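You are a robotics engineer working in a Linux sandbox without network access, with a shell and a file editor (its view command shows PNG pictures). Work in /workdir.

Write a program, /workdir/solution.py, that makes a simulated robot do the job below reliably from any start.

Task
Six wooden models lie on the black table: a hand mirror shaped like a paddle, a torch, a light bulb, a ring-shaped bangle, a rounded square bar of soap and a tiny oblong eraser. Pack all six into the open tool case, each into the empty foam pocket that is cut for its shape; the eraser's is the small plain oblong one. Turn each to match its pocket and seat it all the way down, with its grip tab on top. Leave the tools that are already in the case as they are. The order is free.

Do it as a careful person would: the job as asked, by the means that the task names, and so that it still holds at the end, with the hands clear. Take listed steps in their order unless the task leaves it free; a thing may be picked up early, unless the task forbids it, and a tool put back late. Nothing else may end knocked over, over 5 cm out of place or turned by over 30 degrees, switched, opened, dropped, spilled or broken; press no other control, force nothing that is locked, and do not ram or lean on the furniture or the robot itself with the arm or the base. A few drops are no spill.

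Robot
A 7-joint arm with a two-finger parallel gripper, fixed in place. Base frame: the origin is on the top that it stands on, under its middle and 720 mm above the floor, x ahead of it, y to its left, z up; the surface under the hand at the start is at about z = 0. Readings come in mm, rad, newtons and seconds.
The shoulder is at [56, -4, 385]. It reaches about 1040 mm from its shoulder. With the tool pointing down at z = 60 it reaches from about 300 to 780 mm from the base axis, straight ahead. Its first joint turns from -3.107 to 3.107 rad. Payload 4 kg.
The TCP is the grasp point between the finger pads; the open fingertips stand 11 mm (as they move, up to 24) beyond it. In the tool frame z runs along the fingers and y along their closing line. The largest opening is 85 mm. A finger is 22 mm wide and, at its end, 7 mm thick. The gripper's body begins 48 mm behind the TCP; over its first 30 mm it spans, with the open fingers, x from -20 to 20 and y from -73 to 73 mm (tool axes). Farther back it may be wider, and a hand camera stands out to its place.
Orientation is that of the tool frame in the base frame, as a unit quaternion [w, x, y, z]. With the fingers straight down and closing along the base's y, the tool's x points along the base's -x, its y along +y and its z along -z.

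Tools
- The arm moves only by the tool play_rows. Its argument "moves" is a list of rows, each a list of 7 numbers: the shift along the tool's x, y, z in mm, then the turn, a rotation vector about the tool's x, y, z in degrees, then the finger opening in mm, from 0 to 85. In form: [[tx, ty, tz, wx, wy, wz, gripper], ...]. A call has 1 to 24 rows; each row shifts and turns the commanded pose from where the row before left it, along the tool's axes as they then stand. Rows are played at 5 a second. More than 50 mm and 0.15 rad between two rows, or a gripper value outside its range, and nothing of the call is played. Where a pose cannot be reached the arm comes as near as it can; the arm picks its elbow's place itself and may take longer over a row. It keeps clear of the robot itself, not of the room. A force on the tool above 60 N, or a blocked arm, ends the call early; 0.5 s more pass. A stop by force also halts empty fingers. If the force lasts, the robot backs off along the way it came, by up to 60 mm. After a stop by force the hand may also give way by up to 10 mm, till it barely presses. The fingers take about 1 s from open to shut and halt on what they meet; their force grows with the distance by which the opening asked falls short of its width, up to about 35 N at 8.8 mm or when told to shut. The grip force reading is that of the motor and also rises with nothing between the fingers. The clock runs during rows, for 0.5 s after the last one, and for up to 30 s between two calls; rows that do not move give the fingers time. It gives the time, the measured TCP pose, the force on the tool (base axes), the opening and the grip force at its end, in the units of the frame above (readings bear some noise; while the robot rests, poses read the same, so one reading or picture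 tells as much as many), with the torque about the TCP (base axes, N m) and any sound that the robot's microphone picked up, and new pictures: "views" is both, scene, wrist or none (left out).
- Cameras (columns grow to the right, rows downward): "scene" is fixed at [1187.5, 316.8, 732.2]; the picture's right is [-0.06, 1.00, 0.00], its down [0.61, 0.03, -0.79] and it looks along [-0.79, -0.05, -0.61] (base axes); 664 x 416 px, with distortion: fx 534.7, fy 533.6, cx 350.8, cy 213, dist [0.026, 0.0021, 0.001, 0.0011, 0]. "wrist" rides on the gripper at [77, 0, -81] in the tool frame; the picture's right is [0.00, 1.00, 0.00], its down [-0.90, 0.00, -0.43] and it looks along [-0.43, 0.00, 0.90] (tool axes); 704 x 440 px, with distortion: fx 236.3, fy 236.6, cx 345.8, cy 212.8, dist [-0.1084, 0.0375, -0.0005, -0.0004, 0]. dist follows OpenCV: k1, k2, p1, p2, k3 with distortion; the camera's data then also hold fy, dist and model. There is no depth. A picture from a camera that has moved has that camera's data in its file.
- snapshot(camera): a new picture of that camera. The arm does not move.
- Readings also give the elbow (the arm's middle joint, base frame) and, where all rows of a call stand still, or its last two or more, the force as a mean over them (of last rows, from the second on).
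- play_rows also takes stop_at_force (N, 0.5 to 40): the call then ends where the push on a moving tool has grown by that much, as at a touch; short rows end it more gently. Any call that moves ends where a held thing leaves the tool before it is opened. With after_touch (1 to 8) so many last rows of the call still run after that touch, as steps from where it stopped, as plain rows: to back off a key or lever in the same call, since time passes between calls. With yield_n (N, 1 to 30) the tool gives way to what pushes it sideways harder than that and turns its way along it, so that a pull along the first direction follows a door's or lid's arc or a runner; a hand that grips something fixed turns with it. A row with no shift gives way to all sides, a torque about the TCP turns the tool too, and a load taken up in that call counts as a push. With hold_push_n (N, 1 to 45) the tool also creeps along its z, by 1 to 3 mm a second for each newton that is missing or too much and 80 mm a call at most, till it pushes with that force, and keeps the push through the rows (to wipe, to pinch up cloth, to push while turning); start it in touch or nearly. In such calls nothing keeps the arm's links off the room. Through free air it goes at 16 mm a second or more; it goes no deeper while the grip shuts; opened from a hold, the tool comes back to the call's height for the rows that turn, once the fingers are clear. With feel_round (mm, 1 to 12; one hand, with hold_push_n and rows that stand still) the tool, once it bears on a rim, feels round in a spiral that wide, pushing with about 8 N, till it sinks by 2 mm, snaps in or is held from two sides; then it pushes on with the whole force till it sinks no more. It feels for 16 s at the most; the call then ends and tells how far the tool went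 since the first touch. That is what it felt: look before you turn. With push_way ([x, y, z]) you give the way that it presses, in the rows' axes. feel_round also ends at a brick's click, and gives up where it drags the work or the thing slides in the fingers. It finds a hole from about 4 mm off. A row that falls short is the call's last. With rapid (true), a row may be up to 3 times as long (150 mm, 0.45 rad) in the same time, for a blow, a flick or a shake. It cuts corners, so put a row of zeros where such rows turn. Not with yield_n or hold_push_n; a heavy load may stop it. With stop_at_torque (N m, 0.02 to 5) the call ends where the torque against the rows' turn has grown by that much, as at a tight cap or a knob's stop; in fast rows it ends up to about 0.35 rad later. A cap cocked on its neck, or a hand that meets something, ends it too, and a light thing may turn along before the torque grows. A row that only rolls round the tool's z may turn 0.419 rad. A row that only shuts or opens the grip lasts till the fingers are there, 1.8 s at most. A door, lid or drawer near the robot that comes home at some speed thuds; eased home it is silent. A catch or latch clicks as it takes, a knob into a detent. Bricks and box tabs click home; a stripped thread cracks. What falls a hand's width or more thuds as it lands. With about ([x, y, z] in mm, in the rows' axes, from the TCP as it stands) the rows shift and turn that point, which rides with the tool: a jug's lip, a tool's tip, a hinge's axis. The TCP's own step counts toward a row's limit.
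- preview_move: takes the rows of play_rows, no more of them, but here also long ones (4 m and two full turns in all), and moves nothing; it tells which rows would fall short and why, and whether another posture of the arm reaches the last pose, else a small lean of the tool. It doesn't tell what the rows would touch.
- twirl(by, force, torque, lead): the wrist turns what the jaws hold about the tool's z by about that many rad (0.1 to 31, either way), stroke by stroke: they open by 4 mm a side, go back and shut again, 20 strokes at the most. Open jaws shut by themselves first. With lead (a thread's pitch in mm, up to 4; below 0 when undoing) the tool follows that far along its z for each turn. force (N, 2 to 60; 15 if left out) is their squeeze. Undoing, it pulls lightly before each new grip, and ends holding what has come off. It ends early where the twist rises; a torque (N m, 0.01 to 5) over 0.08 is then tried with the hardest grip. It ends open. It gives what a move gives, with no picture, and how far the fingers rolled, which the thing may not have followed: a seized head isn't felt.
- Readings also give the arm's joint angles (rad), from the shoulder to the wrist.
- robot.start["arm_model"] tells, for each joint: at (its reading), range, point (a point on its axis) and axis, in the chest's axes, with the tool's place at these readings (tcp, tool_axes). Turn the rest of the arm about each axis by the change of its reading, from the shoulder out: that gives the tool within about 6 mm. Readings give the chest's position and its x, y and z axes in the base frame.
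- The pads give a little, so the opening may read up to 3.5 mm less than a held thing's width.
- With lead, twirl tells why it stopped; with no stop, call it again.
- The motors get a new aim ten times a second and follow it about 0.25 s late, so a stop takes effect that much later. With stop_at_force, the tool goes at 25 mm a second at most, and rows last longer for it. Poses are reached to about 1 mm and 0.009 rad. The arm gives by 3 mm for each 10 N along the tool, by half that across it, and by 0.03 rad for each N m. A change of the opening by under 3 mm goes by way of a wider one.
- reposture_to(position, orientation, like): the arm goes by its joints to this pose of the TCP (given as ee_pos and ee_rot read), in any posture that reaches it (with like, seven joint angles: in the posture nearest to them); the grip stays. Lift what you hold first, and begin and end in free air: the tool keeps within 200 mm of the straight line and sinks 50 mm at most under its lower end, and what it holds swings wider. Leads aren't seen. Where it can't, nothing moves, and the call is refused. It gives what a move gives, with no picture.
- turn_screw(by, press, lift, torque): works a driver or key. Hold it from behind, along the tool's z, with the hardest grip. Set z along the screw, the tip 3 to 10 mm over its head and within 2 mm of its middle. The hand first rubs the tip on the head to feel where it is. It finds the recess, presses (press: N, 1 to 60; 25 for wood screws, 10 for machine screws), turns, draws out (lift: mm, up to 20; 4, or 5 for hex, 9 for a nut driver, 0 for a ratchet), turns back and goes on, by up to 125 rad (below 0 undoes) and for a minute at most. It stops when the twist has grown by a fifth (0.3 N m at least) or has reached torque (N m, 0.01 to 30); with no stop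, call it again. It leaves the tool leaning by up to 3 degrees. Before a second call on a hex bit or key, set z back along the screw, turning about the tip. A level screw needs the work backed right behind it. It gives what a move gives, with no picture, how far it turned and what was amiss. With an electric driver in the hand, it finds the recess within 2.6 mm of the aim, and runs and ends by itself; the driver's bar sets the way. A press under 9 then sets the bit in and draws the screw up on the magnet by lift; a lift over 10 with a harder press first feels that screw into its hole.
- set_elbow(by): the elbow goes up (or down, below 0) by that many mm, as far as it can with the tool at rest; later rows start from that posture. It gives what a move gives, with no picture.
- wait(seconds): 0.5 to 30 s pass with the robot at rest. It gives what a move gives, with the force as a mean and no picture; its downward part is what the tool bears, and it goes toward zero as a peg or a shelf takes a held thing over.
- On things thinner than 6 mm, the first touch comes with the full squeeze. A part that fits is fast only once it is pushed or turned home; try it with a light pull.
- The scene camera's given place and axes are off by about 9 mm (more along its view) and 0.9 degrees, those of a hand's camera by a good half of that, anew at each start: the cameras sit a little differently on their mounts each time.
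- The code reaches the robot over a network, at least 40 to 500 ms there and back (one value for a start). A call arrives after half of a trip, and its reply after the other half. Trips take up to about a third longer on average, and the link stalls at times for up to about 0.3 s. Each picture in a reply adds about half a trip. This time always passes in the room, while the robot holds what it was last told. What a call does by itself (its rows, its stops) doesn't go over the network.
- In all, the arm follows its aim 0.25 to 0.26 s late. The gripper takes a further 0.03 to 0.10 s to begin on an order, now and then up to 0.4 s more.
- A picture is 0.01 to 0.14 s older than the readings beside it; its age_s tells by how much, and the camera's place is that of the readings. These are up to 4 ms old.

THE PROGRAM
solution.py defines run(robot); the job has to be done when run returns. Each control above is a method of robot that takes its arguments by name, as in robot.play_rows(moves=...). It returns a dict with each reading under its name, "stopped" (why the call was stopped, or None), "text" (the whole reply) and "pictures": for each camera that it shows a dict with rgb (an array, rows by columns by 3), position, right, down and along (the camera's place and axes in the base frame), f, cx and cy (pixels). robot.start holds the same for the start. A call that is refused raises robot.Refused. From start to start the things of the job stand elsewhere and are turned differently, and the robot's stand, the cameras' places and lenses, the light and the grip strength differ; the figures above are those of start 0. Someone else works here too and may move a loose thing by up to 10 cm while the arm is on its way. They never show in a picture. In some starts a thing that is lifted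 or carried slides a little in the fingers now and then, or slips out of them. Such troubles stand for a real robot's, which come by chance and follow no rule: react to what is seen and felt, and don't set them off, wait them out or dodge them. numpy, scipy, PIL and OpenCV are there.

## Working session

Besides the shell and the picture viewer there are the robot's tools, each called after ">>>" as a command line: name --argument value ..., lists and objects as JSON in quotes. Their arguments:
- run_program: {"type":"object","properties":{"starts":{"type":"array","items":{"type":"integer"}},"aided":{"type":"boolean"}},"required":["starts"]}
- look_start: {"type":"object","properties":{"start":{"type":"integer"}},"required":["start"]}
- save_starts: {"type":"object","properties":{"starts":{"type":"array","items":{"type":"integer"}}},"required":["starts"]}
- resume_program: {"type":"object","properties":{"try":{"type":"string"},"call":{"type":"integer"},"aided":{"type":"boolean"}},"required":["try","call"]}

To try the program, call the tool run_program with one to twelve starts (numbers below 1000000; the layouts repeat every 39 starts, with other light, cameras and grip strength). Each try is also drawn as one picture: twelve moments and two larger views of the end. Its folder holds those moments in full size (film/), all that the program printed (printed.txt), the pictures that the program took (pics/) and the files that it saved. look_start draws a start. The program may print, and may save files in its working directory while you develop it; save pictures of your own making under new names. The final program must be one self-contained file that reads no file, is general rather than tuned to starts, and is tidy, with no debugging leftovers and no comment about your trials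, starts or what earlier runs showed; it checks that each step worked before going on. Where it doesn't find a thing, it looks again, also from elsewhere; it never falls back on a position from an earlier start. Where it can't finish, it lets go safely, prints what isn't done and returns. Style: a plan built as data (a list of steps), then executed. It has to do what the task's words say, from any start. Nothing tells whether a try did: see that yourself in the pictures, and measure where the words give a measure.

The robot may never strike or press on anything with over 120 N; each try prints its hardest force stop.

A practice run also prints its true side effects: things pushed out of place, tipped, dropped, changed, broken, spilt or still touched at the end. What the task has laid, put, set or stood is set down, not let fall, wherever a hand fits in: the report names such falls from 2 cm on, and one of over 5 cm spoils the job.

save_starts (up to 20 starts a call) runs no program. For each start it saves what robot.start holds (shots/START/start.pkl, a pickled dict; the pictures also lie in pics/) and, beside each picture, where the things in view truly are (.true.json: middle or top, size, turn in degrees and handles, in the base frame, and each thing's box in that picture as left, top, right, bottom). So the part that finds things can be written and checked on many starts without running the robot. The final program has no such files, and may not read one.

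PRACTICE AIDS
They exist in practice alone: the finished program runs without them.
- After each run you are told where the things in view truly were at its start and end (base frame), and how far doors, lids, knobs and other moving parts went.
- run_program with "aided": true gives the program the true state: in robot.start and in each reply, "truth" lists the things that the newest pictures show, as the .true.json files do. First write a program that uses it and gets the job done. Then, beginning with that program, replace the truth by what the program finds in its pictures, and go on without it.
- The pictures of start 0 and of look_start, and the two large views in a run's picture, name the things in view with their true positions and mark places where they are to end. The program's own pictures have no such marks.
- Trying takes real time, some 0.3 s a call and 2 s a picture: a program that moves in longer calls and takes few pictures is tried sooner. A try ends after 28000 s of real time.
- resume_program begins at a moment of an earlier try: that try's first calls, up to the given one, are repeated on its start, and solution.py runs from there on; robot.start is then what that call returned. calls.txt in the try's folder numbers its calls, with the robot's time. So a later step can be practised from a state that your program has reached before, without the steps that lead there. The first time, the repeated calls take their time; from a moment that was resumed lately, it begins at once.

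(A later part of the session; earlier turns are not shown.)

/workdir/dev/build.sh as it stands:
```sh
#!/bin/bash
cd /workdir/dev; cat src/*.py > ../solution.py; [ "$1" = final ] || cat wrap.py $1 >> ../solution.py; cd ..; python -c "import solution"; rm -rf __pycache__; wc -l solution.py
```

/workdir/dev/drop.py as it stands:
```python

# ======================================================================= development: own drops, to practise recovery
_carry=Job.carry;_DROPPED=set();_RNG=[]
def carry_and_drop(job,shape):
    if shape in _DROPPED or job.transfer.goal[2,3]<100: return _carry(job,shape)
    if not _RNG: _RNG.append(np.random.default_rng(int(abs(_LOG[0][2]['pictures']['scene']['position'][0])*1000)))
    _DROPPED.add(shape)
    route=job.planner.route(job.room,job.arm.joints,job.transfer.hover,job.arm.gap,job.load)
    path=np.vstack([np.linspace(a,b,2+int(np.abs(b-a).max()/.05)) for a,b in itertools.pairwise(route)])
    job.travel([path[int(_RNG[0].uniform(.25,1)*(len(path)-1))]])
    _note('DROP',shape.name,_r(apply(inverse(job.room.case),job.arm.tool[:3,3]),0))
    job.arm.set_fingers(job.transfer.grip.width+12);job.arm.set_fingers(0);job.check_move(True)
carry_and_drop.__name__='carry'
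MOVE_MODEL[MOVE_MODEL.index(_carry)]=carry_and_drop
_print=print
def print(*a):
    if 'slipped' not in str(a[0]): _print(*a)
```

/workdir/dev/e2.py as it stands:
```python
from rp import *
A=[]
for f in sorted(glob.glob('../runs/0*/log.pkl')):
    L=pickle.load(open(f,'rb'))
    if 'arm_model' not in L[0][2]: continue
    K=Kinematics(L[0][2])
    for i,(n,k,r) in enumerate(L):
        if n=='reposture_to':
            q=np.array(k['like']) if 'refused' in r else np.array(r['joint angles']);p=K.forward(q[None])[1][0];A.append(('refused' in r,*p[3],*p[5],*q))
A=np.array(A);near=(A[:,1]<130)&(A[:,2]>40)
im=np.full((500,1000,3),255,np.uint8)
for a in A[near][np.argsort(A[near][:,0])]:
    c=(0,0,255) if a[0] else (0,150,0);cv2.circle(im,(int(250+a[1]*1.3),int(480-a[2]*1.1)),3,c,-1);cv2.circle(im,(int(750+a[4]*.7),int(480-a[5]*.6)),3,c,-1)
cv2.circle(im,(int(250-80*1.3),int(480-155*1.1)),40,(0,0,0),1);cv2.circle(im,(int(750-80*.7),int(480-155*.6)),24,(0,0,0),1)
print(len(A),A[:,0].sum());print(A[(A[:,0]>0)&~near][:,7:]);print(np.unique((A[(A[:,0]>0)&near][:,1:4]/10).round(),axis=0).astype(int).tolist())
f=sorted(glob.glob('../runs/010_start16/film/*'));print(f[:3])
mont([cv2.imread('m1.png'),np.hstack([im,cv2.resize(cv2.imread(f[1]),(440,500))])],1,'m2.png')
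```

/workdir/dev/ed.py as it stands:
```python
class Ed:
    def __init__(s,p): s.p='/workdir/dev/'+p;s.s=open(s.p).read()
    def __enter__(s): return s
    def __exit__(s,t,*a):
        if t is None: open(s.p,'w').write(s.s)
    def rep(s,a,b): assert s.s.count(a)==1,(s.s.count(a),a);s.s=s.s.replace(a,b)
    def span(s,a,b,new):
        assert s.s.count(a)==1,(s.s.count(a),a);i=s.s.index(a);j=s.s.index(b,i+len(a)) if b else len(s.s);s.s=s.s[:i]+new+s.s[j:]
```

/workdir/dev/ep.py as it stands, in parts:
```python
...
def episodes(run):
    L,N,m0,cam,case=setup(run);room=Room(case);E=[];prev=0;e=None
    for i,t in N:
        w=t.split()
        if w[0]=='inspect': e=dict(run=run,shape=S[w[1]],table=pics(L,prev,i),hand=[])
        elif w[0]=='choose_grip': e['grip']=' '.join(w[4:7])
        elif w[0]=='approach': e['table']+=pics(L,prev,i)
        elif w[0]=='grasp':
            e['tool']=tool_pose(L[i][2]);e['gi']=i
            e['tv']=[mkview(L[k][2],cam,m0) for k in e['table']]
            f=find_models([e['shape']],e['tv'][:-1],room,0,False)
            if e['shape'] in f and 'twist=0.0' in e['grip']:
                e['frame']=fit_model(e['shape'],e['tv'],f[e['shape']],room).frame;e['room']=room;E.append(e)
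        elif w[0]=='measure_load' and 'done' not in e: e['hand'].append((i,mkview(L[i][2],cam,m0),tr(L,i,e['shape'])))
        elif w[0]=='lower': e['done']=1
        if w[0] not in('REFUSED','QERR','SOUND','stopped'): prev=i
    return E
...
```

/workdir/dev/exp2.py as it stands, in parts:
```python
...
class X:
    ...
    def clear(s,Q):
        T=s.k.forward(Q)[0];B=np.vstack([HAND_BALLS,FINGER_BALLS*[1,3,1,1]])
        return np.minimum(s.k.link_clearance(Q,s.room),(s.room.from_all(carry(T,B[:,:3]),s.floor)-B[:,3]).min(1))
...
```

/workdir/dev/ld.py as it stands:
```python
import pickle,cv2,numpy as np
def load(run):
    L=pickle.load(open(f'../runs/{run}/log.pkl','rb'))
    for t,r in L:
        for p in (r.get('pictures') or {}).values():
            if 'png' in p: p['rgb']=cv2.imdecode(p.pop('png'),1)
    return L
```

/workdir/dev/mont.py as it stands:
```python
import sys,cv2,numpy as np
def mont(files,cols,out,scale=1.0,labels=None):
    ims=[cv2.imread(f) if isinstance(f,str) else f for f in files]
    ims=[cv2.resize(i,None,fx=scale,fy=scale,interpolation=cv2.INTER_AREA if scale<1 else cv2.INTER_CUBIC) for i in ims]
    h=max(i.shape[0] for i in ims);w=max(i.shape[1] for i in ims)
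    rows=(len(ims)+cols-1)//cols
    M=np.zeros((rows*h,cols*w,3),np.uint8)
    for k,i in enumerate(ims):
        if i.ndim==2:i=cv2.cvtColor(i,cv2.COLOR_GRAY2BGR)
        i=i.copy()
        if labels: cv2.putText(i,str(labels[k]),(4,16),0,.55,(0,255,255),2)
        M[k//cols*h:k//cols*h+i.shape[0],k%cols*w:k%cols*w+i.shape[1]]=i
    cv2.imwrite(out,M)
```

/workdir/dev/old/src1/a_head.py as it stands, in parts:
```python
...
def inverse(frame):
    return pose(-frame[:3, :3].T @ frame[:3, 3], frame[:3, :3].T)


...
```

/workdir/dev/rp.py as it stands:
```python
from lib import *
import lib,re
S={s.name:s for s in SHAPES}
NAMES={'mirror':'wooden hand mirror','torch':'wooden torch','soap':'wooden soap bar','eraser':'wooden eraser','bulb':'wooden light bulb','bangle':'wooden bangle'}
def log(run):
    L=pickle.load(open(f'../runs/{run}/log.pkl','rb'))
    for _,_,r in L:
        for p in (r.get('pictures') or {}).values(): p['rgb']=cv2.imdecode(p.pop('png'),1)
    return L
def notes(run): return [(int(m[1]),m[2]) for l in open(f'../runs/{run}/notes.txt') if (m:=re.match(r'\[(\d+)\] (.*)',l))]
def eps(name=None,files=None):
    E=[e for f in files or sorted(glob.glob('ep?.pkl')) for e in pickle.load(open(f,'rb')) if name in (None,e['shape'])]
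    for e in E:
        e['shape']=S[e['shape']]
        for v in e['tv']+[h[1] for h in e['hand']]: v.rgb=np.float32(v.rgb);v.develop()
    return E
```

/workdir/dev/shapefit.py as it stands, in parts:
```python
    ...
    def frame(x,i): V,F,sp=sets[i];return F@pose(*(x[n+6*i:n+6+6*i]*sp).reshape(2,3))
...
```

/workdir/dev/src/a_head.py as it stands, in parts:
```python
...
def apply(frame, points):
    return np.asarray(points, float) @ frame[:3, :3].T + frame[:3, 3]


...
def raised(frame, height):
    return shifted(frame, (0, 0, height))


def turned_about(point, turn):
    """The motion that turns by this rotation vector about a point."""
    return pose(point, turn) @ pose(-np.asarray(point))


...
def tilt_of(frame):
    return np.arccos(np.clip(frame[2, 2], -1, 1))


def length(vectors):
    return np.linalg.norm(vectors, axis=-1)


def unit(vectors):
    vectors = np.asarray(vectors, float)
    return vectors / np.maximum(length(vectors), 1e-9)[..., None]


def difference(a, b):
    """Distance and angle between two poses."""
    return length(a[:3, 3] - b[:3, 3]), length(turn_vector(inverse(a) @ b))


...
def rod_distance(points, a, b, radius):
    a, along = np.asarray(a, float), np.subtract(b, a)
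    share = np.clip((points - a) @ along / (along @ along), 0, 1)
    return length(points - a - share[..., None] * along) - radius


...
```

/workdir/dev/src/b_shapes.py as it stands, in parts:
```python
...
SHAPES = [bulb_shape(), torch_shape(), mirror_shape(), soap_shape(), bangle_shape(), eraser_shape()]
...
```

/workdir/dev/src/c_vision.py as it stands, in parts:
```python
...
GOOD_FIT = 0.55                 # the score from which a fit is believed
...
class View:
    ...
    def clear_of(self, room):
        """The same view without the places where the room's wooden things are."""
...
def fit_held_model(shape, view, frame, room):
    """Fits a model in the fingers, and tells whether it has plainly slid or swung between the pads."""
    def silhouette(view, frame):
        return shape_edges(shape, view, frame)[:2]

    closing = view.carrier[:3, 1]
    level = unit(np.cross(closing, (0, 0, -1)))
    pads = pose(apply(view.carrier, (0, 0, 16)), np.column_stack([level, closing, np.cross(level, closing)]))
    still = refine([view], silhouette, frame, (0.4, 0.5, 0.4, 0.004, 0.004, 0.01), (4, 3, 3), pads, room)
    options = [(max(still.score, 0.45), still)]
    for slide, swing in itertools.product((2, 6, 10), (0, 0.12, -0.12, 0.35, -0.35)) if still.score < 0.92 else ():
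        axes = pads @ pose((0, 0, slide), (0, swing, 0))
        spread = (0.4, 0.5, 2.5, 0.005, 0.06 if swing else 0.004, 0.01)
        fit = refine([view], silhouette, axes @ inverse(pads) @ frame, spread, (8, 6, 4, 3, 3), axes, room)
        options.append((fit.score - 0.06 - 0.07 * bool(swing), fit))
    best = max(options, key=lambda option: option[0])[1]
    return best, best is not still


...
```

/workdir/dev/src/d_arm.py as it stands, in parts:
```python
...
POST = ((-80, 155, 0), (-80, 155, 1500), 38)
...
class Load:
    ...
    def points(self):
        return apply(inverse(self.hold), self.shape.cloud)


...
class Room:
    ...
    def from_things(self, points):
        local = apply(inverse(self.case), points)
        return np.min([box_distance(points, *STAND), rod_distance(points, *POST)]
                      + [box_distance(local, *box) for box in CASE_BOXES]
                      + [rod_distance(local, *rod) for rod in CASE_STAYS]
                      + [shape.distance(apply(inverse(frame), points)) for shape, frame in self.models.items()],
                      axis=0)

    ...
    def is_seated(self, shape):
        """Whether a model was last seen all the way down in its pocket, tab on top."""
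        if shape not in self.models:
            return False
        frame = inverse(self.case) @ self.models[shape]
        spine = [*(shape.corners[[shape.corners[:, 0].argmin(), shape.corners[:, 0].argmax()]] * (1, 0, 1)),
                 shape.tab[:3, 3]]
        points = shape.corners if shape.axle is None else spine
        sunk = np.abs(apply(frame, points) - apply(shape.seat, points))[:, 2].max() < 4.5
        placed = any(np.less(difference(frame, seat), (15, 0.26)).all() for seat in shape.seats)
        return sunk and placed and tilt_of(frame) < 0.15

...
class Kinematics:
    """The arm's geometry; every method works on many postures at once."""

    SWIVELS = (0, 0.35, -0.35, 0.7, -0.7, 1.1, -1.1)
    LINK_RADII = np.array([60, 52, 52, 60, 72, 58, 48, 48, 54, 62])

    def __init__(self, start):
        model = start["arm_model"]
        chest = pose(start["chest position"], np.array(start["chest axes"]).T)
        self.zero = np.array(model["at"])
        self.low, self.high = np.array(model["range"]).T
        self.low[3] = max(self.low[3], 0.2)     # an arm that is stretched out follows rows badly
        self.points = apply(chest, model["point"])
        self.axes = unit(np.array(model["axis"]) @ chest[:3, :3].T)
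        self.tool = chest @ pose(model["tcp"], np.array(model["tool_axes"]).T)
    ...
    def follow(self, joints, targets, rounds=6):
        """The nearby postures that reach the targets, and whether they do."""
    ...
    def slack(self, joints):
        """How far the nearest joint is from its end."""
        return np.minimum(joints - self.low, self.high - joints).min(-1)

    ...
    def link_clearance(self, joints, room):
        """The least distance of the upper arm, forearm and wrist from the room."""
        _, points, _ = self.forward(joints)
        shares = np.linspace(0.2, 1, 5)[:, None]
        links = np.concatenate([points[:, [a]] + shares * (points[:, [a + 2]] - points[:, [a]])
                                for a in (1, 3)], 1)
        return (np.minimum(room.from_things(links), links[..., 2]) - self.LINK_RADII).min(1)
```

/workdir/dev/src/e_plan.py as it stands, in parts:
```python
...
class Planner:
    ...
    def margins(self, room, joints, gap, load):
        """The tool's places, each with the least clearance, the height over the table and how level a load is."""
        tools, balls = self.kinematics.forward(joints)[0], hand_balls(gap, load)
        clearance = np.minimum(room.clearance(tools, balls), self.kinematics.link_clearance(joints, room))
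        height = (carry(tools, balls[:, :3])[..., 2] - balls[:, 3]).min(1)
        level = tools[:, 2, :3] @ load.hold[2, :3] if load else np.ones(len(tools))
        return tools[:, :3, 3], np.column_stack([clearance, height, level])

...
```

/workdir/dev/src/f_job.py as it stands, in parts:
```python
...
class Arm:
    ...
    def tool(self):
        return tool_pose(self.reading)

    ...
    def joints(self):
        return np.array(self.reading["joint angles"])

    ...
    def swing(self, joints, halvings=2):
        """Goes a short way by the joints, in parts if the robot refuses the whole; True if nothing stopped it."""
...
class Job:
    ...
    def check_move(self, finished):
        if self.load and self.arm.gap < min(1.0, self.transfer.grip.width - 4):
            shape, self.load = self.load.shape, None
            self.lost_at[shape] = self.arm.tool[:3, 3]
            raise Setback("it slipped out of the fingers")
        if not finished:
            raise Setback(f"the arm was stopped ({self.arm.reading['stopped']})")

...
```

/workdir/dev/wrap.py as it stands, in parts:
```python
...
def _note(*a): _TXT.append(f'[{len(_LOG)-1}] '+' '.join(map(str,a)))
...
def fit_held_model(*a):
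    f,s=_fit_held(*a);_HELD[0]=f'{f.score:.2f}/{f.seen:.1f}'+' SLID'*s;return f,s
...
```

View /workdir/dev/m2.png

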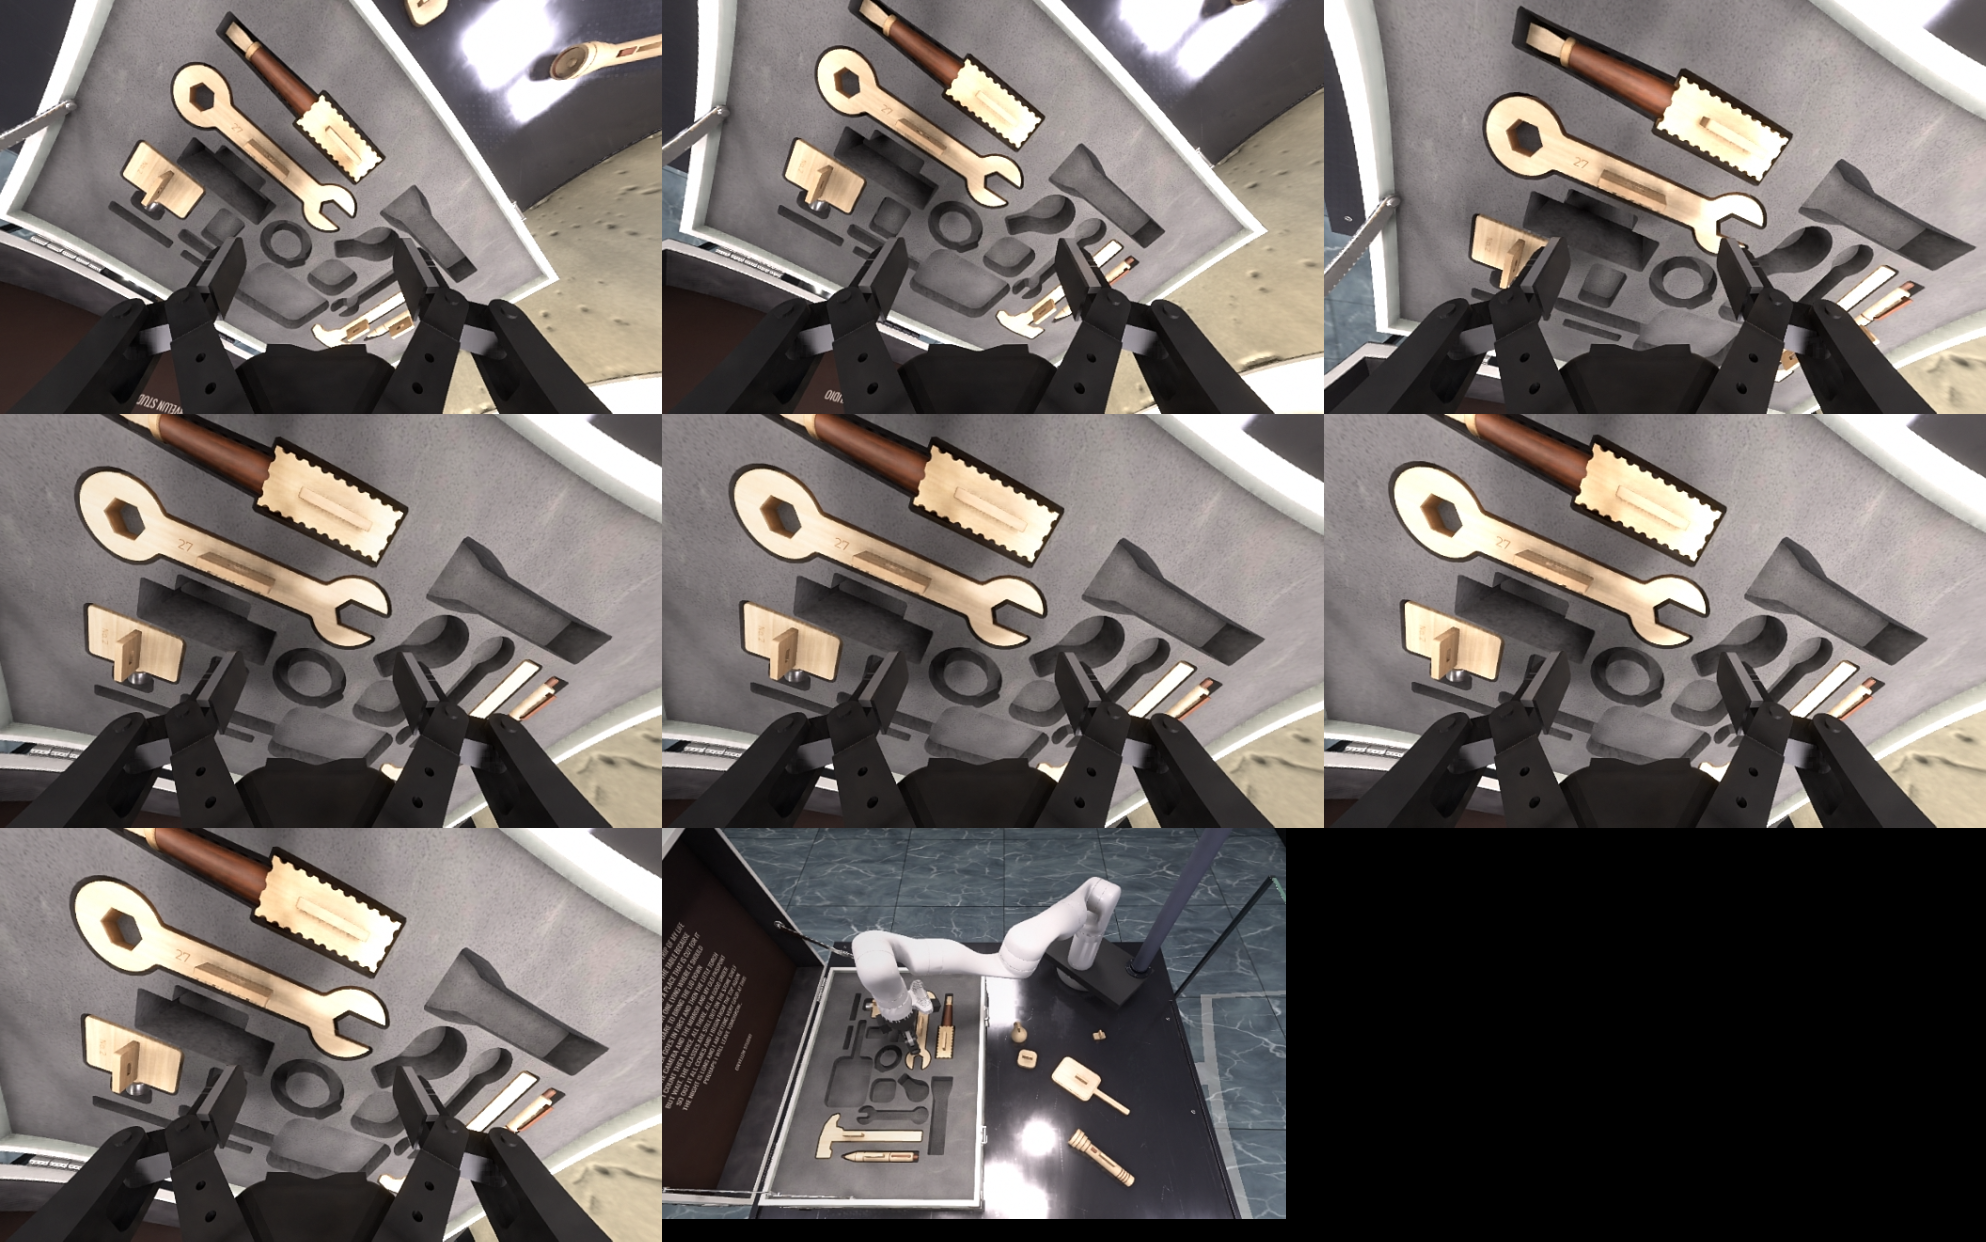

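```bash
cd /workdir/dev; export OMP_NUM_THREADS=1 OPENBLAS_NUM_THREADS=1; rm m2.png; sed -i "s/if 'arm_model' not in L\[0\]\[2\]/if len(L[0])<3 or 'arm_model' not in L[0][2]/" e2.py; python e2.py; ls m2.png
```

```text
3054 46.0
[[ 1.06  0.79 -0.15  1.66  1.64  0.14 -0.4 ]
 [-0.15  0.5  -0.33  1.95 -0.88  0.27  0.84]
 [ 0.87  0.55  0.76  1.74  1.52  0.   -1.67]
 [ 0.89  0.36  1.13  2.17  2.13 -0.46 -2.16]
 [-0.12  0.79 -0.14  1.2  -1.3   0.31  1.13]
 [ 0.13  0.81 -0.01  1.21 -1.21  0.44  1.1 ]]
[[5, 11, 79], [6, 12, 79], [6, 15, 78], [6, 18, 76], [6, 18, 77], [7, 9, 80], [7, 14, 78], [7, 15, 78], [7, 16, 77], [7, 17, 77], [7, 35, 61], [8, 14, 78], [8, 15, 78], [9, 10, 79], [9, 15, 78], [11, 27, 70]]
['../runs/010_start16/film/00_0s.png', '../runs/010_start16/film/01_19s.png', '../runs/010_start16/film/02_48s.png']
m2.png
```

View /workdir/dev/m2.png

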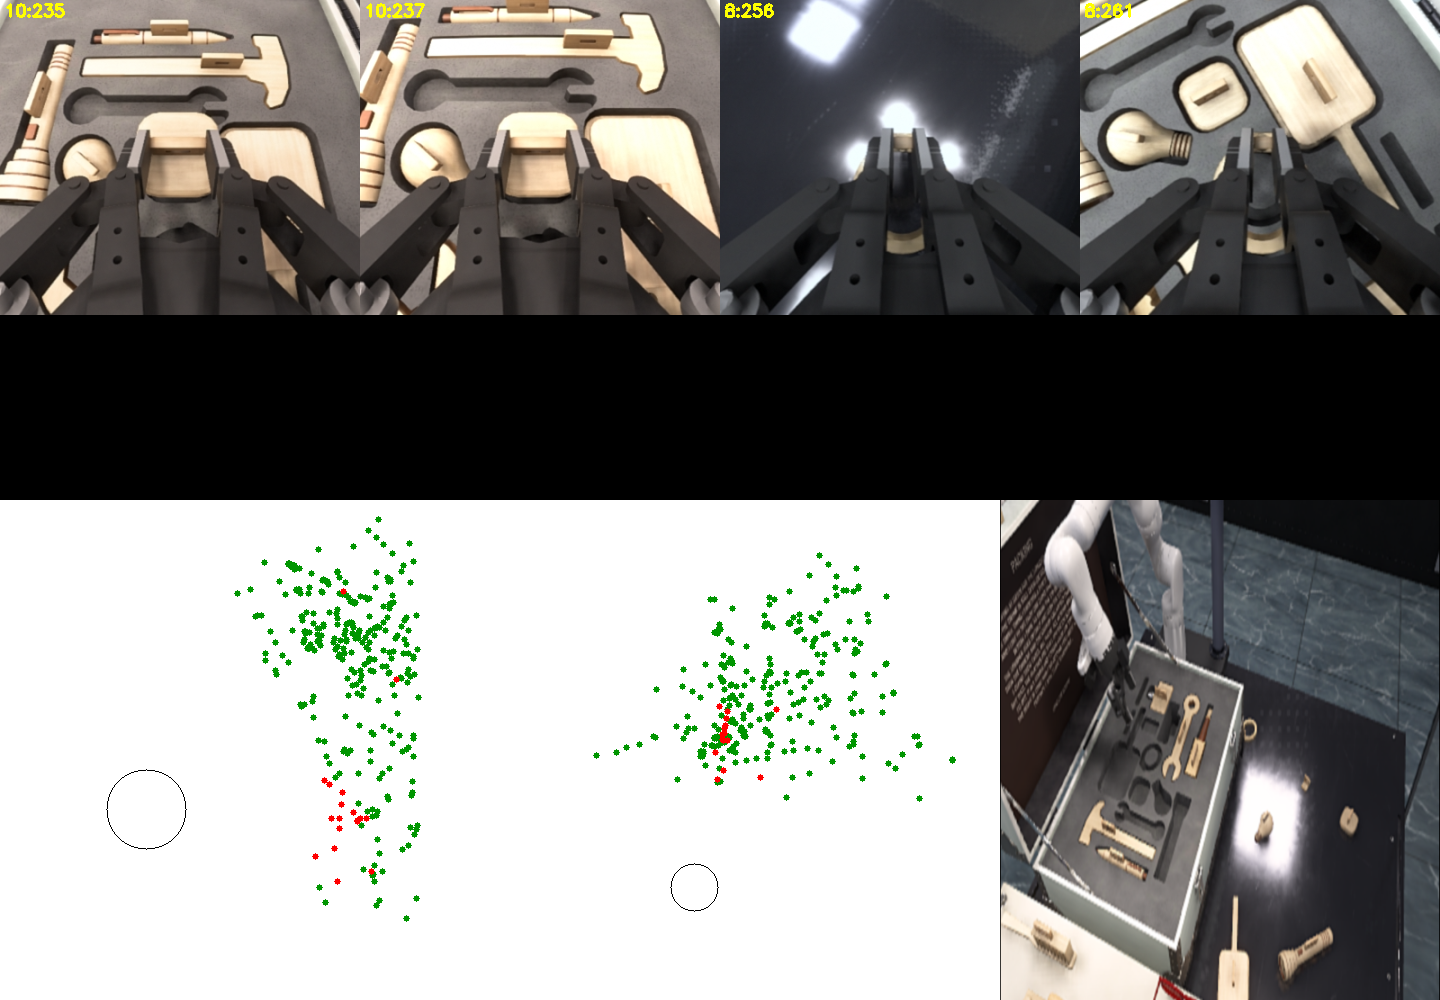

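```bash
cd /workdir/dev; export OMP_NUM_THREADS=1 OPENBLAS_NUM_THREADS=1; python - <<'EOF'
from ed import Ed
with Ed('src/d_arm.py') as e:
    e.rep("""        return (np.minimum(room.from_things(links), links[..., 2]) - self.LINK_RADII).min(1)
""","""        clearance = (np.minimum(room.from_things(links), links[..., 2]) - self.LINK_RADII).min(1)
        return np.minimum(clearance, rod_distance(points[:, 3], *POST) - self.ELBOW_ROOM)
""")
    e.rep("""48, 54, 62])
""","""48, 54, 62])
    ELBOW_ROOM = 118            # that the robot itself keeps between its elbow and its post
""")
    e.rep("[:, 2].max() < 4.5","[:, 2].max() < 6.5")
EOF
sed -i "s/f=find_models(\[e\['shape'\]\],e\['tv'\]\[:-1\],room,0,False)/f=find_models([e['shape']],e['tv'][:-1],room,room.level_under(e['tool'][:3,3]),False)/; s/elif w\[0\]=='lower': e\['done'\]=1/elif w[0]=='confirm': e['done']=1/" ep.py
python ep.py ep2.pkl 010_start8 010_start10 010_start11 010_start13 & python ep.py ep3.pkl 010_start15 010_start16 010_start17 010_start18; wait; cat t11.py; ls -la ep*.pkl
```

```text
25
34
from rp import *
import sys
MID={'mirror':18,'torch':29,'soap':19.5,'eraser':15.5,'bulb':38,'bangle':16}
for n in sys.argv[1:]:
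    for e in eps(n):
      sh=e['shape'];room=e['room'];room.models={s:room.case@s.seat for s in SHAPES[:SHAPES.index(sh)]}
      for i,v,t in e['hand'][:3]:
        F=v.carrier@inverse(e['tool'])@e['frame'];f,slid=fit_held_model(sh,v.clear_of(room),F,room)
        ux=unit(np.cross(v.carrier[:3,1],(0,0,-1)));d=apply(f.frame,(0,0,MID[n]))-t['centre'];dt=np.degrees(tilt_of(f.frame))-t['tilt']
        if slid or abs(d@ux)>1.5 or abs(d[2])>2.5 or abs(dt)>3 or f.score<.65: print(n[:3],e['run'][9:],i,e['grip'][:-10],f"T{t['tilt']} err {d@ux:4.1f} {d[2]:4.1f} {dt:2.0f} score {f.score:.2f} seen {f.seen:.1f}",slid,err(f.frame,F)[4].round(1))
-rw-r--r-- 1 agent agent 261289537 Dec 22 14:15 ep1.pkl
-rw-r--r-- 1 agent agent 185040625 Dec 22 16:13 ep2.pkl
-rw-r--r-- 1 agent agent 139478531 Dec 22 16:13 ep3.pkl
```

```bash
cd /workdir/dev; export OMP_NUM_THREADS=1 OPENBLAS_NUM_THREADS=1; cat > t19.py <<'EOF'
"""all in-hand hypotheses with their errors -> hyp_<file>"""
from rp import *
import lib,sys
MID={'mirror':18,'torch':29,'soap':19.5,'eraser':15.5,'bulb':38,'bangle':16}
FITS=[];r0=lib.refine
def rf(*a,**k):
    f=r0(*a,**k);FITS.append(f);return f
lib.refine=rf
for file in sys.argv[1:]:
  O=[]
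  for e in eps(None,[file]):
      sh=e['shape'];room=e['room'];room.models={s:room.case@s.seat for s in SHAPES[:SHAPES.index(sh)]}
      for i,v,t in e['hand'][:5]:
        if not t: continue
        F=v.carrier@inverse(e['tool'])@e['frame'];FITS.clear();fit_held_model(sh,v.clear_of(room),F,room)
        ux=unit(np.cross(v.carrier[:3,1],(0,0,-1)));H=[]
        for f in FITS:
            d=apply(f.frame,(0,0,MID[sh.name]))-t['centre'];p=apply(v.carrier,(0,0,16))
            H.append((f.score,f.count,f.seen,length(apply(f.frame@inverse(F),p)-p),np.degrees(difference(f.frame,F)[1]),d@ux,d[2],np.degrees(tilt_of(f.frame))-t['tilt'],(apply(f.frame,sh.centre)-apply(F,sh.centre))[2]))
        O.append((f"{sh.name} {e['run']}:{i} {e['grip'][:-10]} T{t['tilt']}",abs((apply(F,sh.centre)-p)@ux),np.array(H)))
  pickle.dump(O,open('hyp_'+file,'wb'))
EOF
python t19.py ep1.pkl & python t19.py ep2.pkl ep3.pkl; wait; cat > e2.py <<'EOF'
import pickle,glob,numpy as np
np.set_printoptions(suppress=True,linewidth=200,precision=2)
O=[o for f in sorted(glob.glob('hyp_*')) for o in pickle.load(open(f,'rb'))];print(len(O))
bad=lambda H:np.hypot(np.hypot(H[:,5],.5*H[:,6]),.4*H[:,7])
f=lambda h:f'{h[0]:.2f}*{h[1]:.0f} sl{h[3]:.0f} sw{h[4]:.0f}'
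for n,lever,H in O:
    if len(H)==1:
        if bad(H)[0]>2.5: print('single',n,H[0])
        continue
    sw=np.r_[0,np.tile([0,1,1,1,1],3)];v=H[:,0]-.06-.07*sw;v[0]=max(H[0,0],.45);k=v.argmax();b=bad(H)
    j=np.argmax(np.where(b<b.min()+.7,H[:,0],0))
    if k or b[0]>2.5: print(n,f'lev{lever:.0f} | still',f(H[0]),f'e{b[0]:.1f} | pick',(f(H[k]),f'e{b[k]:.1f}') if k else '',('best',f(H[j]),f'e{b[j]:.1f}') if b[j]<min(b[k],b[0])-1 else '')
EOF
python e2.py | tr -d "'(),"| sed 's/_start/_/; s/lean=/l/'
```

```text
170
bangle 010_8:256 w=12 l35 T0 lev27 | still 0.53*23 sl0 sw0 e1.0 | pick 0.59*22 sl9 sw0 e3.7 
bangle 010_8:263 w=12 l35 T0 lev27 | still 0.46*25 sl0 sw0 e1.1 | pick 0.54*22 sl9 sw0 e3.8 
soap 010_10:237 w=36 l50 T1 lev3 | still 0.63*73 sl0 sw0 e1.0 | pick 0.97*25 sl5 sw26 e14.9 
soap 010_10:281 w=7 l-5 T35 lev1 | still 0.82*63 sl1 sw0 e0.8 | pick 0.88*56 sl2 sw0 e1.1 
bangle 010_10:316 w=7 l-0 T1 lev0 | still 0.71*156 sl2 sw2 e3.7 | pick 0.92*157 sl8 sw1 e0.4 
bangle 010_10:318 w=7 l-0 T1 lev0 | still 0.65*170 sl2 sw2 e3.6 | pick 0.83*177 sl8 sw1 e0.6 
bulb 010_11:48 w=8 l10 T1 lev1 | still 0.78*95 sl1 sw0 e2.6 | pick 0.93*94 sl6 sw0 e0.6 
bulb 010_11:50 w=8 l10 T1 lev1 | still 0.77*95 sl1 sw0 e2.4 | pick 0.92*94 sl6 sw0 e0.6 
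mirror 010_11:123 w=7 l5 T2 lev0 | still 0.30*87 sl2 sw1 e2.8 | pick 0.96*87 sl9 sw1 e1.7 
mirror 010_11:125 w=7 l5 T1 lev1 | still 0.30*87 sl2 sw1 e2.3 | pick 0.96*87 sl9 sw1 e2.0 
torch 010_13:101 w=7 l45 T0 lev14 | still 0.70*40 sl0 sw0 e1.3 | pick 0.88*39 sl5 sw0 e1.6 
eraser 010_15:217 w=22 l20 T0 lev2 | still 0.52*70 sl0 sw0 e0.8 | pick 0.59*70 sl4 sw0 e2.0 
bulb 010_18:51 w=8 l10 T0 lev2 | still 0.87*94 sl1 sw0 e2.6 | pick  
torch 010_18:84 w=50 l10 T1 lev0 | still 0.63*81 sl1 sw0 e3.3 | pick 0.86*81 sl5 sw0 e1.5 
torch 010_18:86 w=50 l10 T1 lev0 | still 0.63*81 sl1 sw0 e3.3 | pick 0.92*84 sl6 sw0 e1.2 
mirror 010_18:115 w=7 l-20 T2 lev2 | still 0.38*135 sl2 sw0 e4.2 | pick 0.96*131 sl9 sw3 e1.0 
mirror 010_18:117 w=7 l-20 T1 lev1 | still 0.34*136 sl2 sw0 e4.3 | pick 0.97*132 sl9 sw3 e1.0 
soap 010_18:150 w=7 l-0 T1 lev1 | still 0.78*118 sl2 sw0 e2.5 | pick 0.97*118 sl5 sw0 e0.7 
soap 010_18:152 w=7 l-0 T1 lev1 | still 0.78*104 sl2 sw0 e2.5 | pick 0.96*104 sl5 sw0 e0.8 bash:  3698 Killed                     python t19.py ep1.pkl
```

```bash
cd /workdir/dev; export OMP_NUM_THREADS=1 OPENBLAS_NUM_THREADS=1; python t19.py ep1.pkl; sed -i "s/v=H\[:,0\]-.06-.07\*sw;v\[0\]=max(H\[0,0\],.45)/v=H[:,0]*np.minimum(1,H[:,1]\/H[0,1])**.5-.04-2\/H[:,1]-.07*sw;v[0]=max(H[0,0],.56)/" e2.py; python e2.py | tr -d "'(),"| sed 's/_start/_/; s/lean=/l/' | grep -v -E "010_1[18]"
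```

```text
313
bulb 006_4:83 w=8 l10 T1 lev3 | still 0.60*95 sl1 sw0 e5.4 | pick 0.93*95 sl11 sw0 e0.4 
bulb 006_4:85 w=8 l10 T1 lev3 | still 0.59*95 sl1 sw0 e5.6 | pick 0.93*95 sl11 sw0 e0.4 
torch 006_4:114 w=7 l-15 T6 lev30 | still 0.47*91 sl0 sw1 e3.4 | pick 0.97*89 sl4 sw6 e1.4 
torch 006_4:116 w=7 l-15 T0 lev33 | still 0.47*93 sl0 sw1 e3.7 | pick 0.90*95 sl3 sw6 e0.9 
bulb 006_5:82 w=26 l20 T3 lev2 | still 0.88*92 sl1 sw0 e2.2 | pick 0.95*92 sl4 sw0 e1.3 
bulb 006_5:84 w=26 l20 T2 lev1 | still 0.91*92 sl2 sw0 e2.5 | pick  
eraser 006_5:314 w=22 l-20 T0 lev1 | still 0.20*25 sl0 sw0 e3.7 | pick 0.92*69 sl9 sw0 e1.0 
eraser 006_5:316 w=22 l-20 T11 lev3 | still 0.32*75 sl0 sw0 e4.0 | pick 0.97*83 sl7 sw17 e8.1 best 0.92*79 sl8 sw2 e1.3
eraser 006_5:318 w=22 l-20 T11 lev3 | still 0.33*77 sl0 sw0 e4.1 | pick 0.97*84 sl7 sw17 e7.9 best 0.93*81 sl8 sw2 e1.1
eraser 006_5:320 w=22 l-20 T11 lev3 | still 0.32*77 sl0 sw0 e4.1 | pick 0.97*84 sl7 sw17 e8.1 best 0.93*81 sl8 sw1 e1.3
bulb 006_10:44 w=8 l-0 T2 lev4 | still 0.79*94 sl1 sw0 e1.3 | pick 0.90*93 sl4 sw0 e1.2 
torch 006_10:207 w=7 l50 T8 lev27 | still 0.80*32 sl0 sw0 e8.2 | pick  best 0.58*28 sl9 sw8 e2.7
torch 006_10:209 w=7 l50 T9 lev27 | still 0.79*32 sl0 sw0 e7.9 | pick  best 0.47*28 sl9 sw8 e2.5
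torch 006_10:211 w=7 l50 T7 lev29 | still 0.74*32 sl0 sw0 e7.1 | pick  best 0.40*29 sl9 sw7 e2.6
torch 006_10:213 w=7 l50 T7 lev31 | still 0.67*32 sl0 sw0 e6.7 | pick  best 0.44*32 sl7 sw0 e3.7
bangle 010_10:316 w=7 l-0 T1 lev0 | still 0.71*156 sl2 sw2 e3.7 | pick 0.92*157 sl8 sw1 e0.4 
bangle 010_10:318 w=7 l-0 T1 lev0 | still 0.65*170 sl2 sw2 e3.6 | pick 0.83*177 sl8 sw1 e0.6 
torch 010_13:101 w=7 l45 T0 lev14 | still 0.70*40 sl0 sw0 e1.3 | pick 0.88*39 sl5 sw0 e1.6 
```

```bash
cd /workdir/dev; export OMP_NUM_THREADS=1 OPENBLAS_NUM_THREADS=1; python - <<'EOF'
from ed import Ed
with Ed('src/c_vision.py') as e:
    e.rep("max(still.score, 0.45)","max(still.score, GOOD_FIT)")
    e.rep("""        options.append((fit.score - 0.06 - 0.07 * bool(swing), fit))
""","""        doubt = 0.04 + 2 / fit.count + 0.07 * bool(swing)
        options.append((fit.score * np.sqrt(min(fit.count / still.count, 1)) - doubt, fit))
""")
s=open('drop.py').read()
s=s.replace("    _note('DROP'","""    if shape.axle is None:
      for _ in range(200):
        a=_RNG[0].uniform(0,6.3);T=raised(turned_about(job.arm.tool[:3,3],_RNG[0].uniform(1.3,1.9)*np.array([np.cos(a),np.sin(a),0]))@job.arm.tool,_RNG[0].uniform(0,120))
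        q,ok=job.arm.kinematics.follow(job.arm.joints[None],T[None],12);Q=np.linspace(job.arm.joints,q[0],30)
        if ok[0] and job.arm.kinematics.slack(q)[0]>.1 and job.planner.margins(job.room,Q,40,job.load)[1][:,0].min()>20:
            for j in Q[9::10]: job.check_move(job.arm.swing(j))
            break
    _note('DROP'""")
open('tip.py','w').write(s)
EOF
./build.sh tip.py
```

```text
1846 solution.py
```

>>> run_program --starts '[20,21,23,25]' --aided true

```text
start 20: the program ran to its end; ended at 2634 s after 1053 calls; force stops 0; side effects: mirror was dropped, not set down; eraser was dropped, not set down; bulb was dropped, not set down; soap was dropped, not set down; picture: runs/011_start20/film.png
truly, at the start (base frame, mm): wooden hand mirror middle [554.0, 341.0, 18.0], turned 160.0 degrees; mirror pocket top [503.0, -99.0, 198.0], turned 0.0 degrees; wooden bangle middle [-3.0, 530.0, 16.0], turned -81.0 degrees; bangle pocket top [494.0, -5.0, 200.0], turned 60.0 degrees; wooden eraser middle [238.0, 697.0, 16.0], turned 24.0 degrees; eraser pocket top [413.0, -49.0, 199.0], turned -90.0 degrees; wooden soap bar middle [376.0, 738.0, 20.0], turned 88.0 degrees; soap pocket top [588.0, -3.0, 197.0], turned -90.0 degrees; wooden light bulb middle [316.0, 438.0, 38.0], turned 53.0 degrees; bulb pocket top [580.0, 77.0, 176.0], turned -128.0 degrees; wooden torch middle [524.0, 730.0, 29.0], turned -8.0 degrees; torch pocket top [650.0, 154.0, 186.0], turned -180.0 degrees; large wooden spanner middle [396.0, 79.0, 217.0], turned 1.0 degrees; wooden perfume bottle middle [315.0, -55.0, 212.0], turned 0.0 degrees; perfume bottle cap middle [315.0, -92.0, 200.0], turned 1.0 degrees; near stay arm middle [194.0, -97.0, 263.0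], turned to -0.0 degrees (shut -4.0, open 175.0)
truly, at the end (base frame, mm): wooden hand mirror middle [722.0, -2.0, 254.0], turned 109.0 degrees; mirror pocket top [503.0, -99.0, 198.0], turned 0.0 degrees; wooden bangle middle [493.0, -4.0, 216.0], turned 60.0 degrees; bangle pocket top [494.0, -5.0, 200.0], turned 60.0 degrees; wooden eraser middle [412.0, -50.0, 215.0], turned -90.0 degrees; eraser pocket top [412.0, -49.0, 199.0], turned -90.0 degrees; wooden soap bar middle [588.0, -3.0, 216.0], turned -180.0 degrees; soap pocket top [588.0, -3.0, 197.0], turned -90.0 degrees; wooden light bulb middle [578.0, 76.0, 214.0], turned -127.0 degrees; bulb pocket top [580.0, 77.0, 176.0], turned -128.0 degrees; wooden torch middle [649.0, 147.0, 214.0], turned 179.0 degrees; torch pocket top [650.0, 154.0, 186.0], turned -180.0 degrees; large wooden spanner middle [396.0, 79.0, 217.0], turned 1.0 degrees; wooden screwdriver middle [384.0, 152.0, 211.0], turned 180.0 degrees; wooden perfume bottle middle [315.0, -55.0, 212.0], turned 0.0 degrees; perfume bottle cap middle [315.0, -92.0, 200.0], turned 1.0 degrees
truly, parts that move: near stay arm turns from -4 (shut) to 175 (open) degrees: -0 at the start, -0 to -0 on the way, -0 at the end; tool case lid turns from 0 (shut) to 94 (open) degrees: 93.9 at the start, 93.9 to 93.9 on the way, 93.9 at the end; near stay link turns from 0 (shut) to 178 (open) degrees: -0 at the start, -0 to -0 on the way, -0 at the end; near case latch turns from 0 (shut) to 176 (open) degrees: 176 at the start, 176 to 176 on the way, 176 at the end; far case latch turns from 0 (shut) to 176 (open) degrees: 176 at the start, 176 to 176 on the way, 176 at the end; far stay arm turns from -4 (shut) to 175 (open) degrees: -0 at the start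, -0 to -0 on the way, -0 at the end; far stay link turns from 0 (shut) to 178 (open) degrees: -0 at the start, -0 to -0 on the way, -0 at the end; red sunglasses left temple turns from 88 (shut) to 0 (open) degrees: -0 at the start, -0 to -0 on the way, -0 at the end
pack the torch: it is nowhere to be seen
pack the mirror: it is nowhere to be seen
pack the soap: the fingers shut to 18 mm instead of 67 mm
pack the soap: it is no longer where it was
pack the soap: it is no longer where it was
pack the soap: it is no longer where it was
pack the soap: it is no longer where it was
pack the soap: it is no longer where it was
pack the soap: it does not go all the way down
pack the soap: it has been moved
pack the torch: it is nowhere to be seen
pack the mirror: it is nowhere to be seen
Not packed: torch, mirror.

start 21: the program ran to its end; ended at 1547 s after 636 calls; force stops 0; side effects: torch was dropped, not set down; eraser was dropped, not set down; soap was dropped, not set down; bangle was dropped, not set down; picture: runs/011_start21/film.png
truly, at the start (base frame, mm): wooden hand mirror middle [655.0, 430.0, 18.0], turned -121.0 degrees; mirror pocket top [494.0, -47.0, 189.0], turned 0.0 degrees; wooden bangle middle [101.0, 488.0, 16.0], turned -20.0 degrees; bangle pocket top [486.0, 48.0, 191.0], turned 60.0 degrees; wooden eraser middle [359.0, 557.0, 16.0], turned -17.0 degrees; eraser pocket top [404.0, 3.0, 193.0], turned -90.0 degrees; wooden soap bar middle [298.0, 660.0, 20.0], turned -151.0 degrees; soap pocket top [580.0, 49.0, 185.0], turned -90.0 degrees; wooden light bulb middle [324.0, 395.0, 38.0], turned -91.0 degrees; bulb pocket top [571.0, 129.0, 165.0], turned -128.0 degrees; wooden torch middle [629.0, 680.0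, 29.0], turned -7.0 degrees; torch pocket top [642.0, 206.0, 173.0], turned 180.0 degrees; near case latch middle [333.0, 326.0, 168.0], turned to 176.0 degrees (shut 0.0, open 176.0); wooden screwdriver middle [376.0, 205.0, 205.0], turned 180.0 degrees; large wooden spanner middle [388.0, 132.0, 211.0], turned 1.0 degrees; wooden perfume bottle middle [307.0, -4.0, 209.0], turned 92.0 degrees
truly, at the end (base frame, mm): wooden hand mirror middle [493.0, -48.0, 207.0], turned 0.0 degrees; mirror pocket top [494.0, -47.0, 189.0], turned 0.0 degrees; wooden bangle middle [485.0, 48.0, 207.0], turned 60.0 degrees; bangle pocket top [486.0, 48.0, 191.0], turned 60.0 degrees; wooden eraser middle [404.0, 3.0, 208.0], turned 90.0 degrees; eraser pocket top [404.0, 3.0, 193.0], turned -90.0 degrees; wooden soap bar middle [581.0, 49.0, 204.0], turned 90.0 degrees; soap pocket top [580.0, 49.0, 185.0], turned -90.0 degrees; wooden light bulb middle [572.0, 127.0, 203.0], turned -129.0 degrees; bulb pocket top [571.0, 129.0, 165.0], turned -128.0 degrees; wooden torch middle [641.0, 205.0, 201.0], turned -180.0 degrees; torch pocket top [642.0, 206.0, 173.0], turned 180.0 degrees; wooden screwdriver middle [376.0, 205.0, 205.0], turned 180.0 degrees; large wooden spanner middle [388.0, 132.0, 211.0], turned 1.0 degrees; near case latch middle [333.0, 326.0, 168.0], turned to 176.0 degrees (shut 0.0, open 176.0); far case latch middle [693.0, 326.0, 168.0], turned to 176.0 degrees (shut 0.0, open 176.0)
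truly, parts that move: near case latch turns from 0 (shut) to 176 (open) degrees: 176 at the start, 176 to 176 on the way, 176 at the end; tool case lid turns from 0 (shut) to 94 (open) degrees: 93.9 at the start, 93.9 to 93.9 on the way, 93.9 at the end; far case latch turns from 0 (shut) to 176 (open) degrees: 176 at the start, 176 to 176 on the way, 176 at the end; far stay arm turns from -4 (shut) to 175 (open) degrees: -0 at the start, -0 to -0 on the way, -0 at the end; far stay link turns from 0 (shut) to 178 (open) degrees: -0 at the start, -0 to -0 on the way, -0 at the end; near stay arm turns from -4 (shut) to 175 (open) degrees: -0 at the start, -0 to -0 on the way, -0 at the end
pack the bangle: it is nowhere to be seen
All six models are in their pockets.

start 23: the program ran to its end; ended at 2780 s after 854 calls; force stops 0; side effects: pen tipped; eraser was dropped, not set down; torch was dropped, not set down; mirror was dropped, not set down; soap was dropped, not set down; bangle was dropped, not set down; picture: runs/011_start23/film.png
truly, at the start (base frame, mm): wooden hand mirror middle [513.0, 413.0, 18.0], turned 166.0 degrees; mirror pocket top [494.0, -47.0, 189.0], turned 0.0 degrees; wooden bangle middle [35.0, 515.0, 16.0], turned 147.0 degrees; bangle pocket top [486.0, 48.0, 191.0], turned 60.0 degrees; wooden eraser middle [289.0, 570.0, 16.0], turned 10.0 degrees; eraser pocket top [404.0, 3.0, 193.0], turned -90.0 degrees; wooden soap bar middle [424.0, 716.0, 20.0], turned 146.0 degrees; soap pocket top [580.0, 49.0, 185.0], turned -90.0 degrees; wooden light bulb middle [265.0, 424.0, 38.0], turned -149.0 degrees; bulb pocket top [571.0, 129.0, 165.0], turned -128.0 degrees; wooden torch middle [680.0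, 700.0, 29.0], turned -114.0 degrees; torch pocket top [642.0, 206.0, 173.0], turned 180.0 degrees; wooden screwdriver middle [376.0, 205.0, 205.0], turned 180.0 degrees; large wooden spanner middle [388.0, 132.0, 211.0], turned 1.0 degrees; near case latch middle [333.0, 326.0, 168.0], turned to 176.0 degrees (shut 0.0, open 176.0); wooden perfume bottle middle [307.0, -4.0, 209.0], turned 92.0 degrees
truly, at the end (base frame, mm): wooden hand mirror middle [495.0, -47.0, 207.0], turned 0.0 degrees; mirror pocket top [494.0, -47.0, 189.0], turned 0.0 degrees; wooden bangle middle [535.0, -56.0, 212.0], turned -83.0 degrees; bangle pocket top [486.0, 48.0, 191.0], turned 60.0 degrees; wooden eraser middle [380.0, 85.0, 150.0], turned 17.0 degrees; eraser pocket top [404.0, 3.0, 193.0], turned -90.0 degrees; wooden soap bar middle [580.0, 48.0, 204.0], turned -180.0 degrees; soap pocket top [580.0, 49.0, 185.0], turned -90.0 degrees; wooden light bulb middle [572.0, 128.0, 203.0], turned -128.0 degrees; bulb pocket top [571.0, 129.0, 165.0], turned -128.0 degrees; wooden torch middle [643.0, 206.0, 201.0], turned -180.0 degrees; torch pocket top [642.0, 206.0, 173.0], turned 180.0 degrees; wooden screwdriver middle [376.0, 205.0, 205.0], turned 180.0 degrees; large wooden spanner middle [388.0, 132.0, 211.0], turned 1.0 degrees; near case latch middle [333.0, 326.0, 168.0], turned to 176.0 degrees (shut 0.0, open 176.0); far case latch middle [693.0, 326.0, 168.0], turned to 176.0 degrees (shut 0.0, open 176.0)
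truly, parts that move: near case latch turns from 0 (shut) to 176 (open) degrees: 176 at the start, 176 to 176 on the way, 176 at the end; far case latch turns from 0 (shut) to 176 (open) degrees: 176 at the start, 176 to 176 on the way, 176 at the end; near stay arm turns from -4 (shut) to 175 (open) degrees: -0 at the start, -0 to -0 on the way, -0 at the end; far stay arm turns from -4 (shut) to 175 (open) degrees: -0 at the start, -0 to -0 on the way, -0 at the end; far stay link turns from 0 (shut) to 178 (open) degrees: -0 at the start, -0 to -0 on the way, -0 at the end; tool case lid turns from 0 (shut) to 94 (open) degrees: 93.9 at the start, 93.9 to 93.9 on the way, 93.9 at the end
pack the bulb: it has been moved
pack the bangle: it is no longer where it was
pack the bangle: it is nowhere to be seen
pack the eraser: it is nowhere to be seen
pack the bangle: it is nowhere to be seen
pack the eraser: it is nowhere to be seen
Not packed: bangle, eraser.

start 25: the program ran to its end; ended at 1319 s after 556 calls; force stops 0; side effects: soap was dropped, not set down; eraser was dropped, not set down; bangle was dropped, not set down; mirror was dropped, not set down; bulb was dropped, not set down; picture: runs/011_start25/film.png
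truly, at the start (base frame, mm): wooden hand mirror middle [728.0, 360.0, 18.0], turned 150.0 degrees; mirror pocket top [494.0, -97.0, 189.0], turned 0.0 degrees; wooden bangle middle [324.0, 411.0, 16.0], turned 107.0 degrees; bangle pocket top [486.0, -2.0, 191.0], turned 60.0 degrees; wooden eraser middle [195.0, 687.0, 16.0], turned -40.0 degrees; eraser pocket top [404.0, -47.0, 193.0], turned -90.0 degrees; wooden soap bar middle [387.0, 619.0, 20.0], turned -133.0 degrees; soap pocket top [580.0, -1.0, 185.0], turned -90.0 degrees; wooden light bulb middle [172.0, 594.0, 38.0], turned -18.0 degrees; bulb pocket top [571.0, 79.0, 165.0], turned -128.0 degrees; wooden torch middle [554.0, 727.0, 29.0], turned -91.0 degrees; torch pocket top [642.0, 156.0, 173.0], turned 180.0 degrees; near case latch middle [333.0, 276.0, 168.0], turned to 176.0 degrees (shut 0.0, open 176.0)
truly, at the end (base frame, mm): wooden hand mirror middle [493.0, -97.0, 207.0], turned 0.0 degrees; mirror pocket top [494.0, -97.0, 189.0], turned 0.0 degrees; wooden bangle middle [485.0, -2.0, 207.0], turned 59.0 degrees; bangle pocket top [486.0, -2.0, 191.0], turned 60.0 degrees; wooden eraser middle [593.0, 279.0, 16.0], turned 129.0 degrees; eraser pocket top [404.0, -47.0, 193.0], turned -90.0 degrees; wooden soap bar middle [580.0, 0.0, 204.0], turned 90.0 degrees; soap pocket top [580.0, -1.0, 185.0], turned -90.0 degrees; wooden light bulb middle [566.0, 91.0, 200.0], turned -144.0 degrees; wooden torch middle [642.0, 155.0, 201.0], turned 179.0 degrees; torch pocket top [642.0, 156.0, 173.0], turned 180.0 degrees; wooden screwdriver middle [376.0, 155.0, 205.0], turned 180.0 degrees; near case latch middle [333.0, 276.0, 168.0], turned to 176.0 degrees (shut 0.0, open 176.0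); large wooden spanner middle [388.0, 82.0, 211.0], turned 1.0 degrees; far case latch middle [693.0, 276.0, 168.0], turned to 176.0 degrees (shut 0.0, open 176.0); wooden perfume bottle middle [307.0, -54.0, 209.0], turned 92.0 degrees
truly, parts that move: near case latch turns from 0 (shut) to 176 (open) degrees: 176 at the start, 176 to 176 on the way, 176 at the end; far case latch turns from 0 (shut) to 176 (open) degrees: 176 at the start, 176 to 176 on the way, 176 at the end; far stay arm turns from -4 (shut) to 175 (open) degrees: -0 at the start, -0 to -0 on the way, -0 at the end; tool case lid turns from 0 (shut) to 94 (open) degrees: 93.9 at the start, 93.9 to 93.9 on the way, 93.9 at the end
pack the bulb: it has been moved
pack the bulb: it has been moved
pack the eraser: no grip on it can be reached
pack the bulb: no grip on it can be reached
pack the eraser: no grip on it can be reached
Not packed: bulb, eraser.
```

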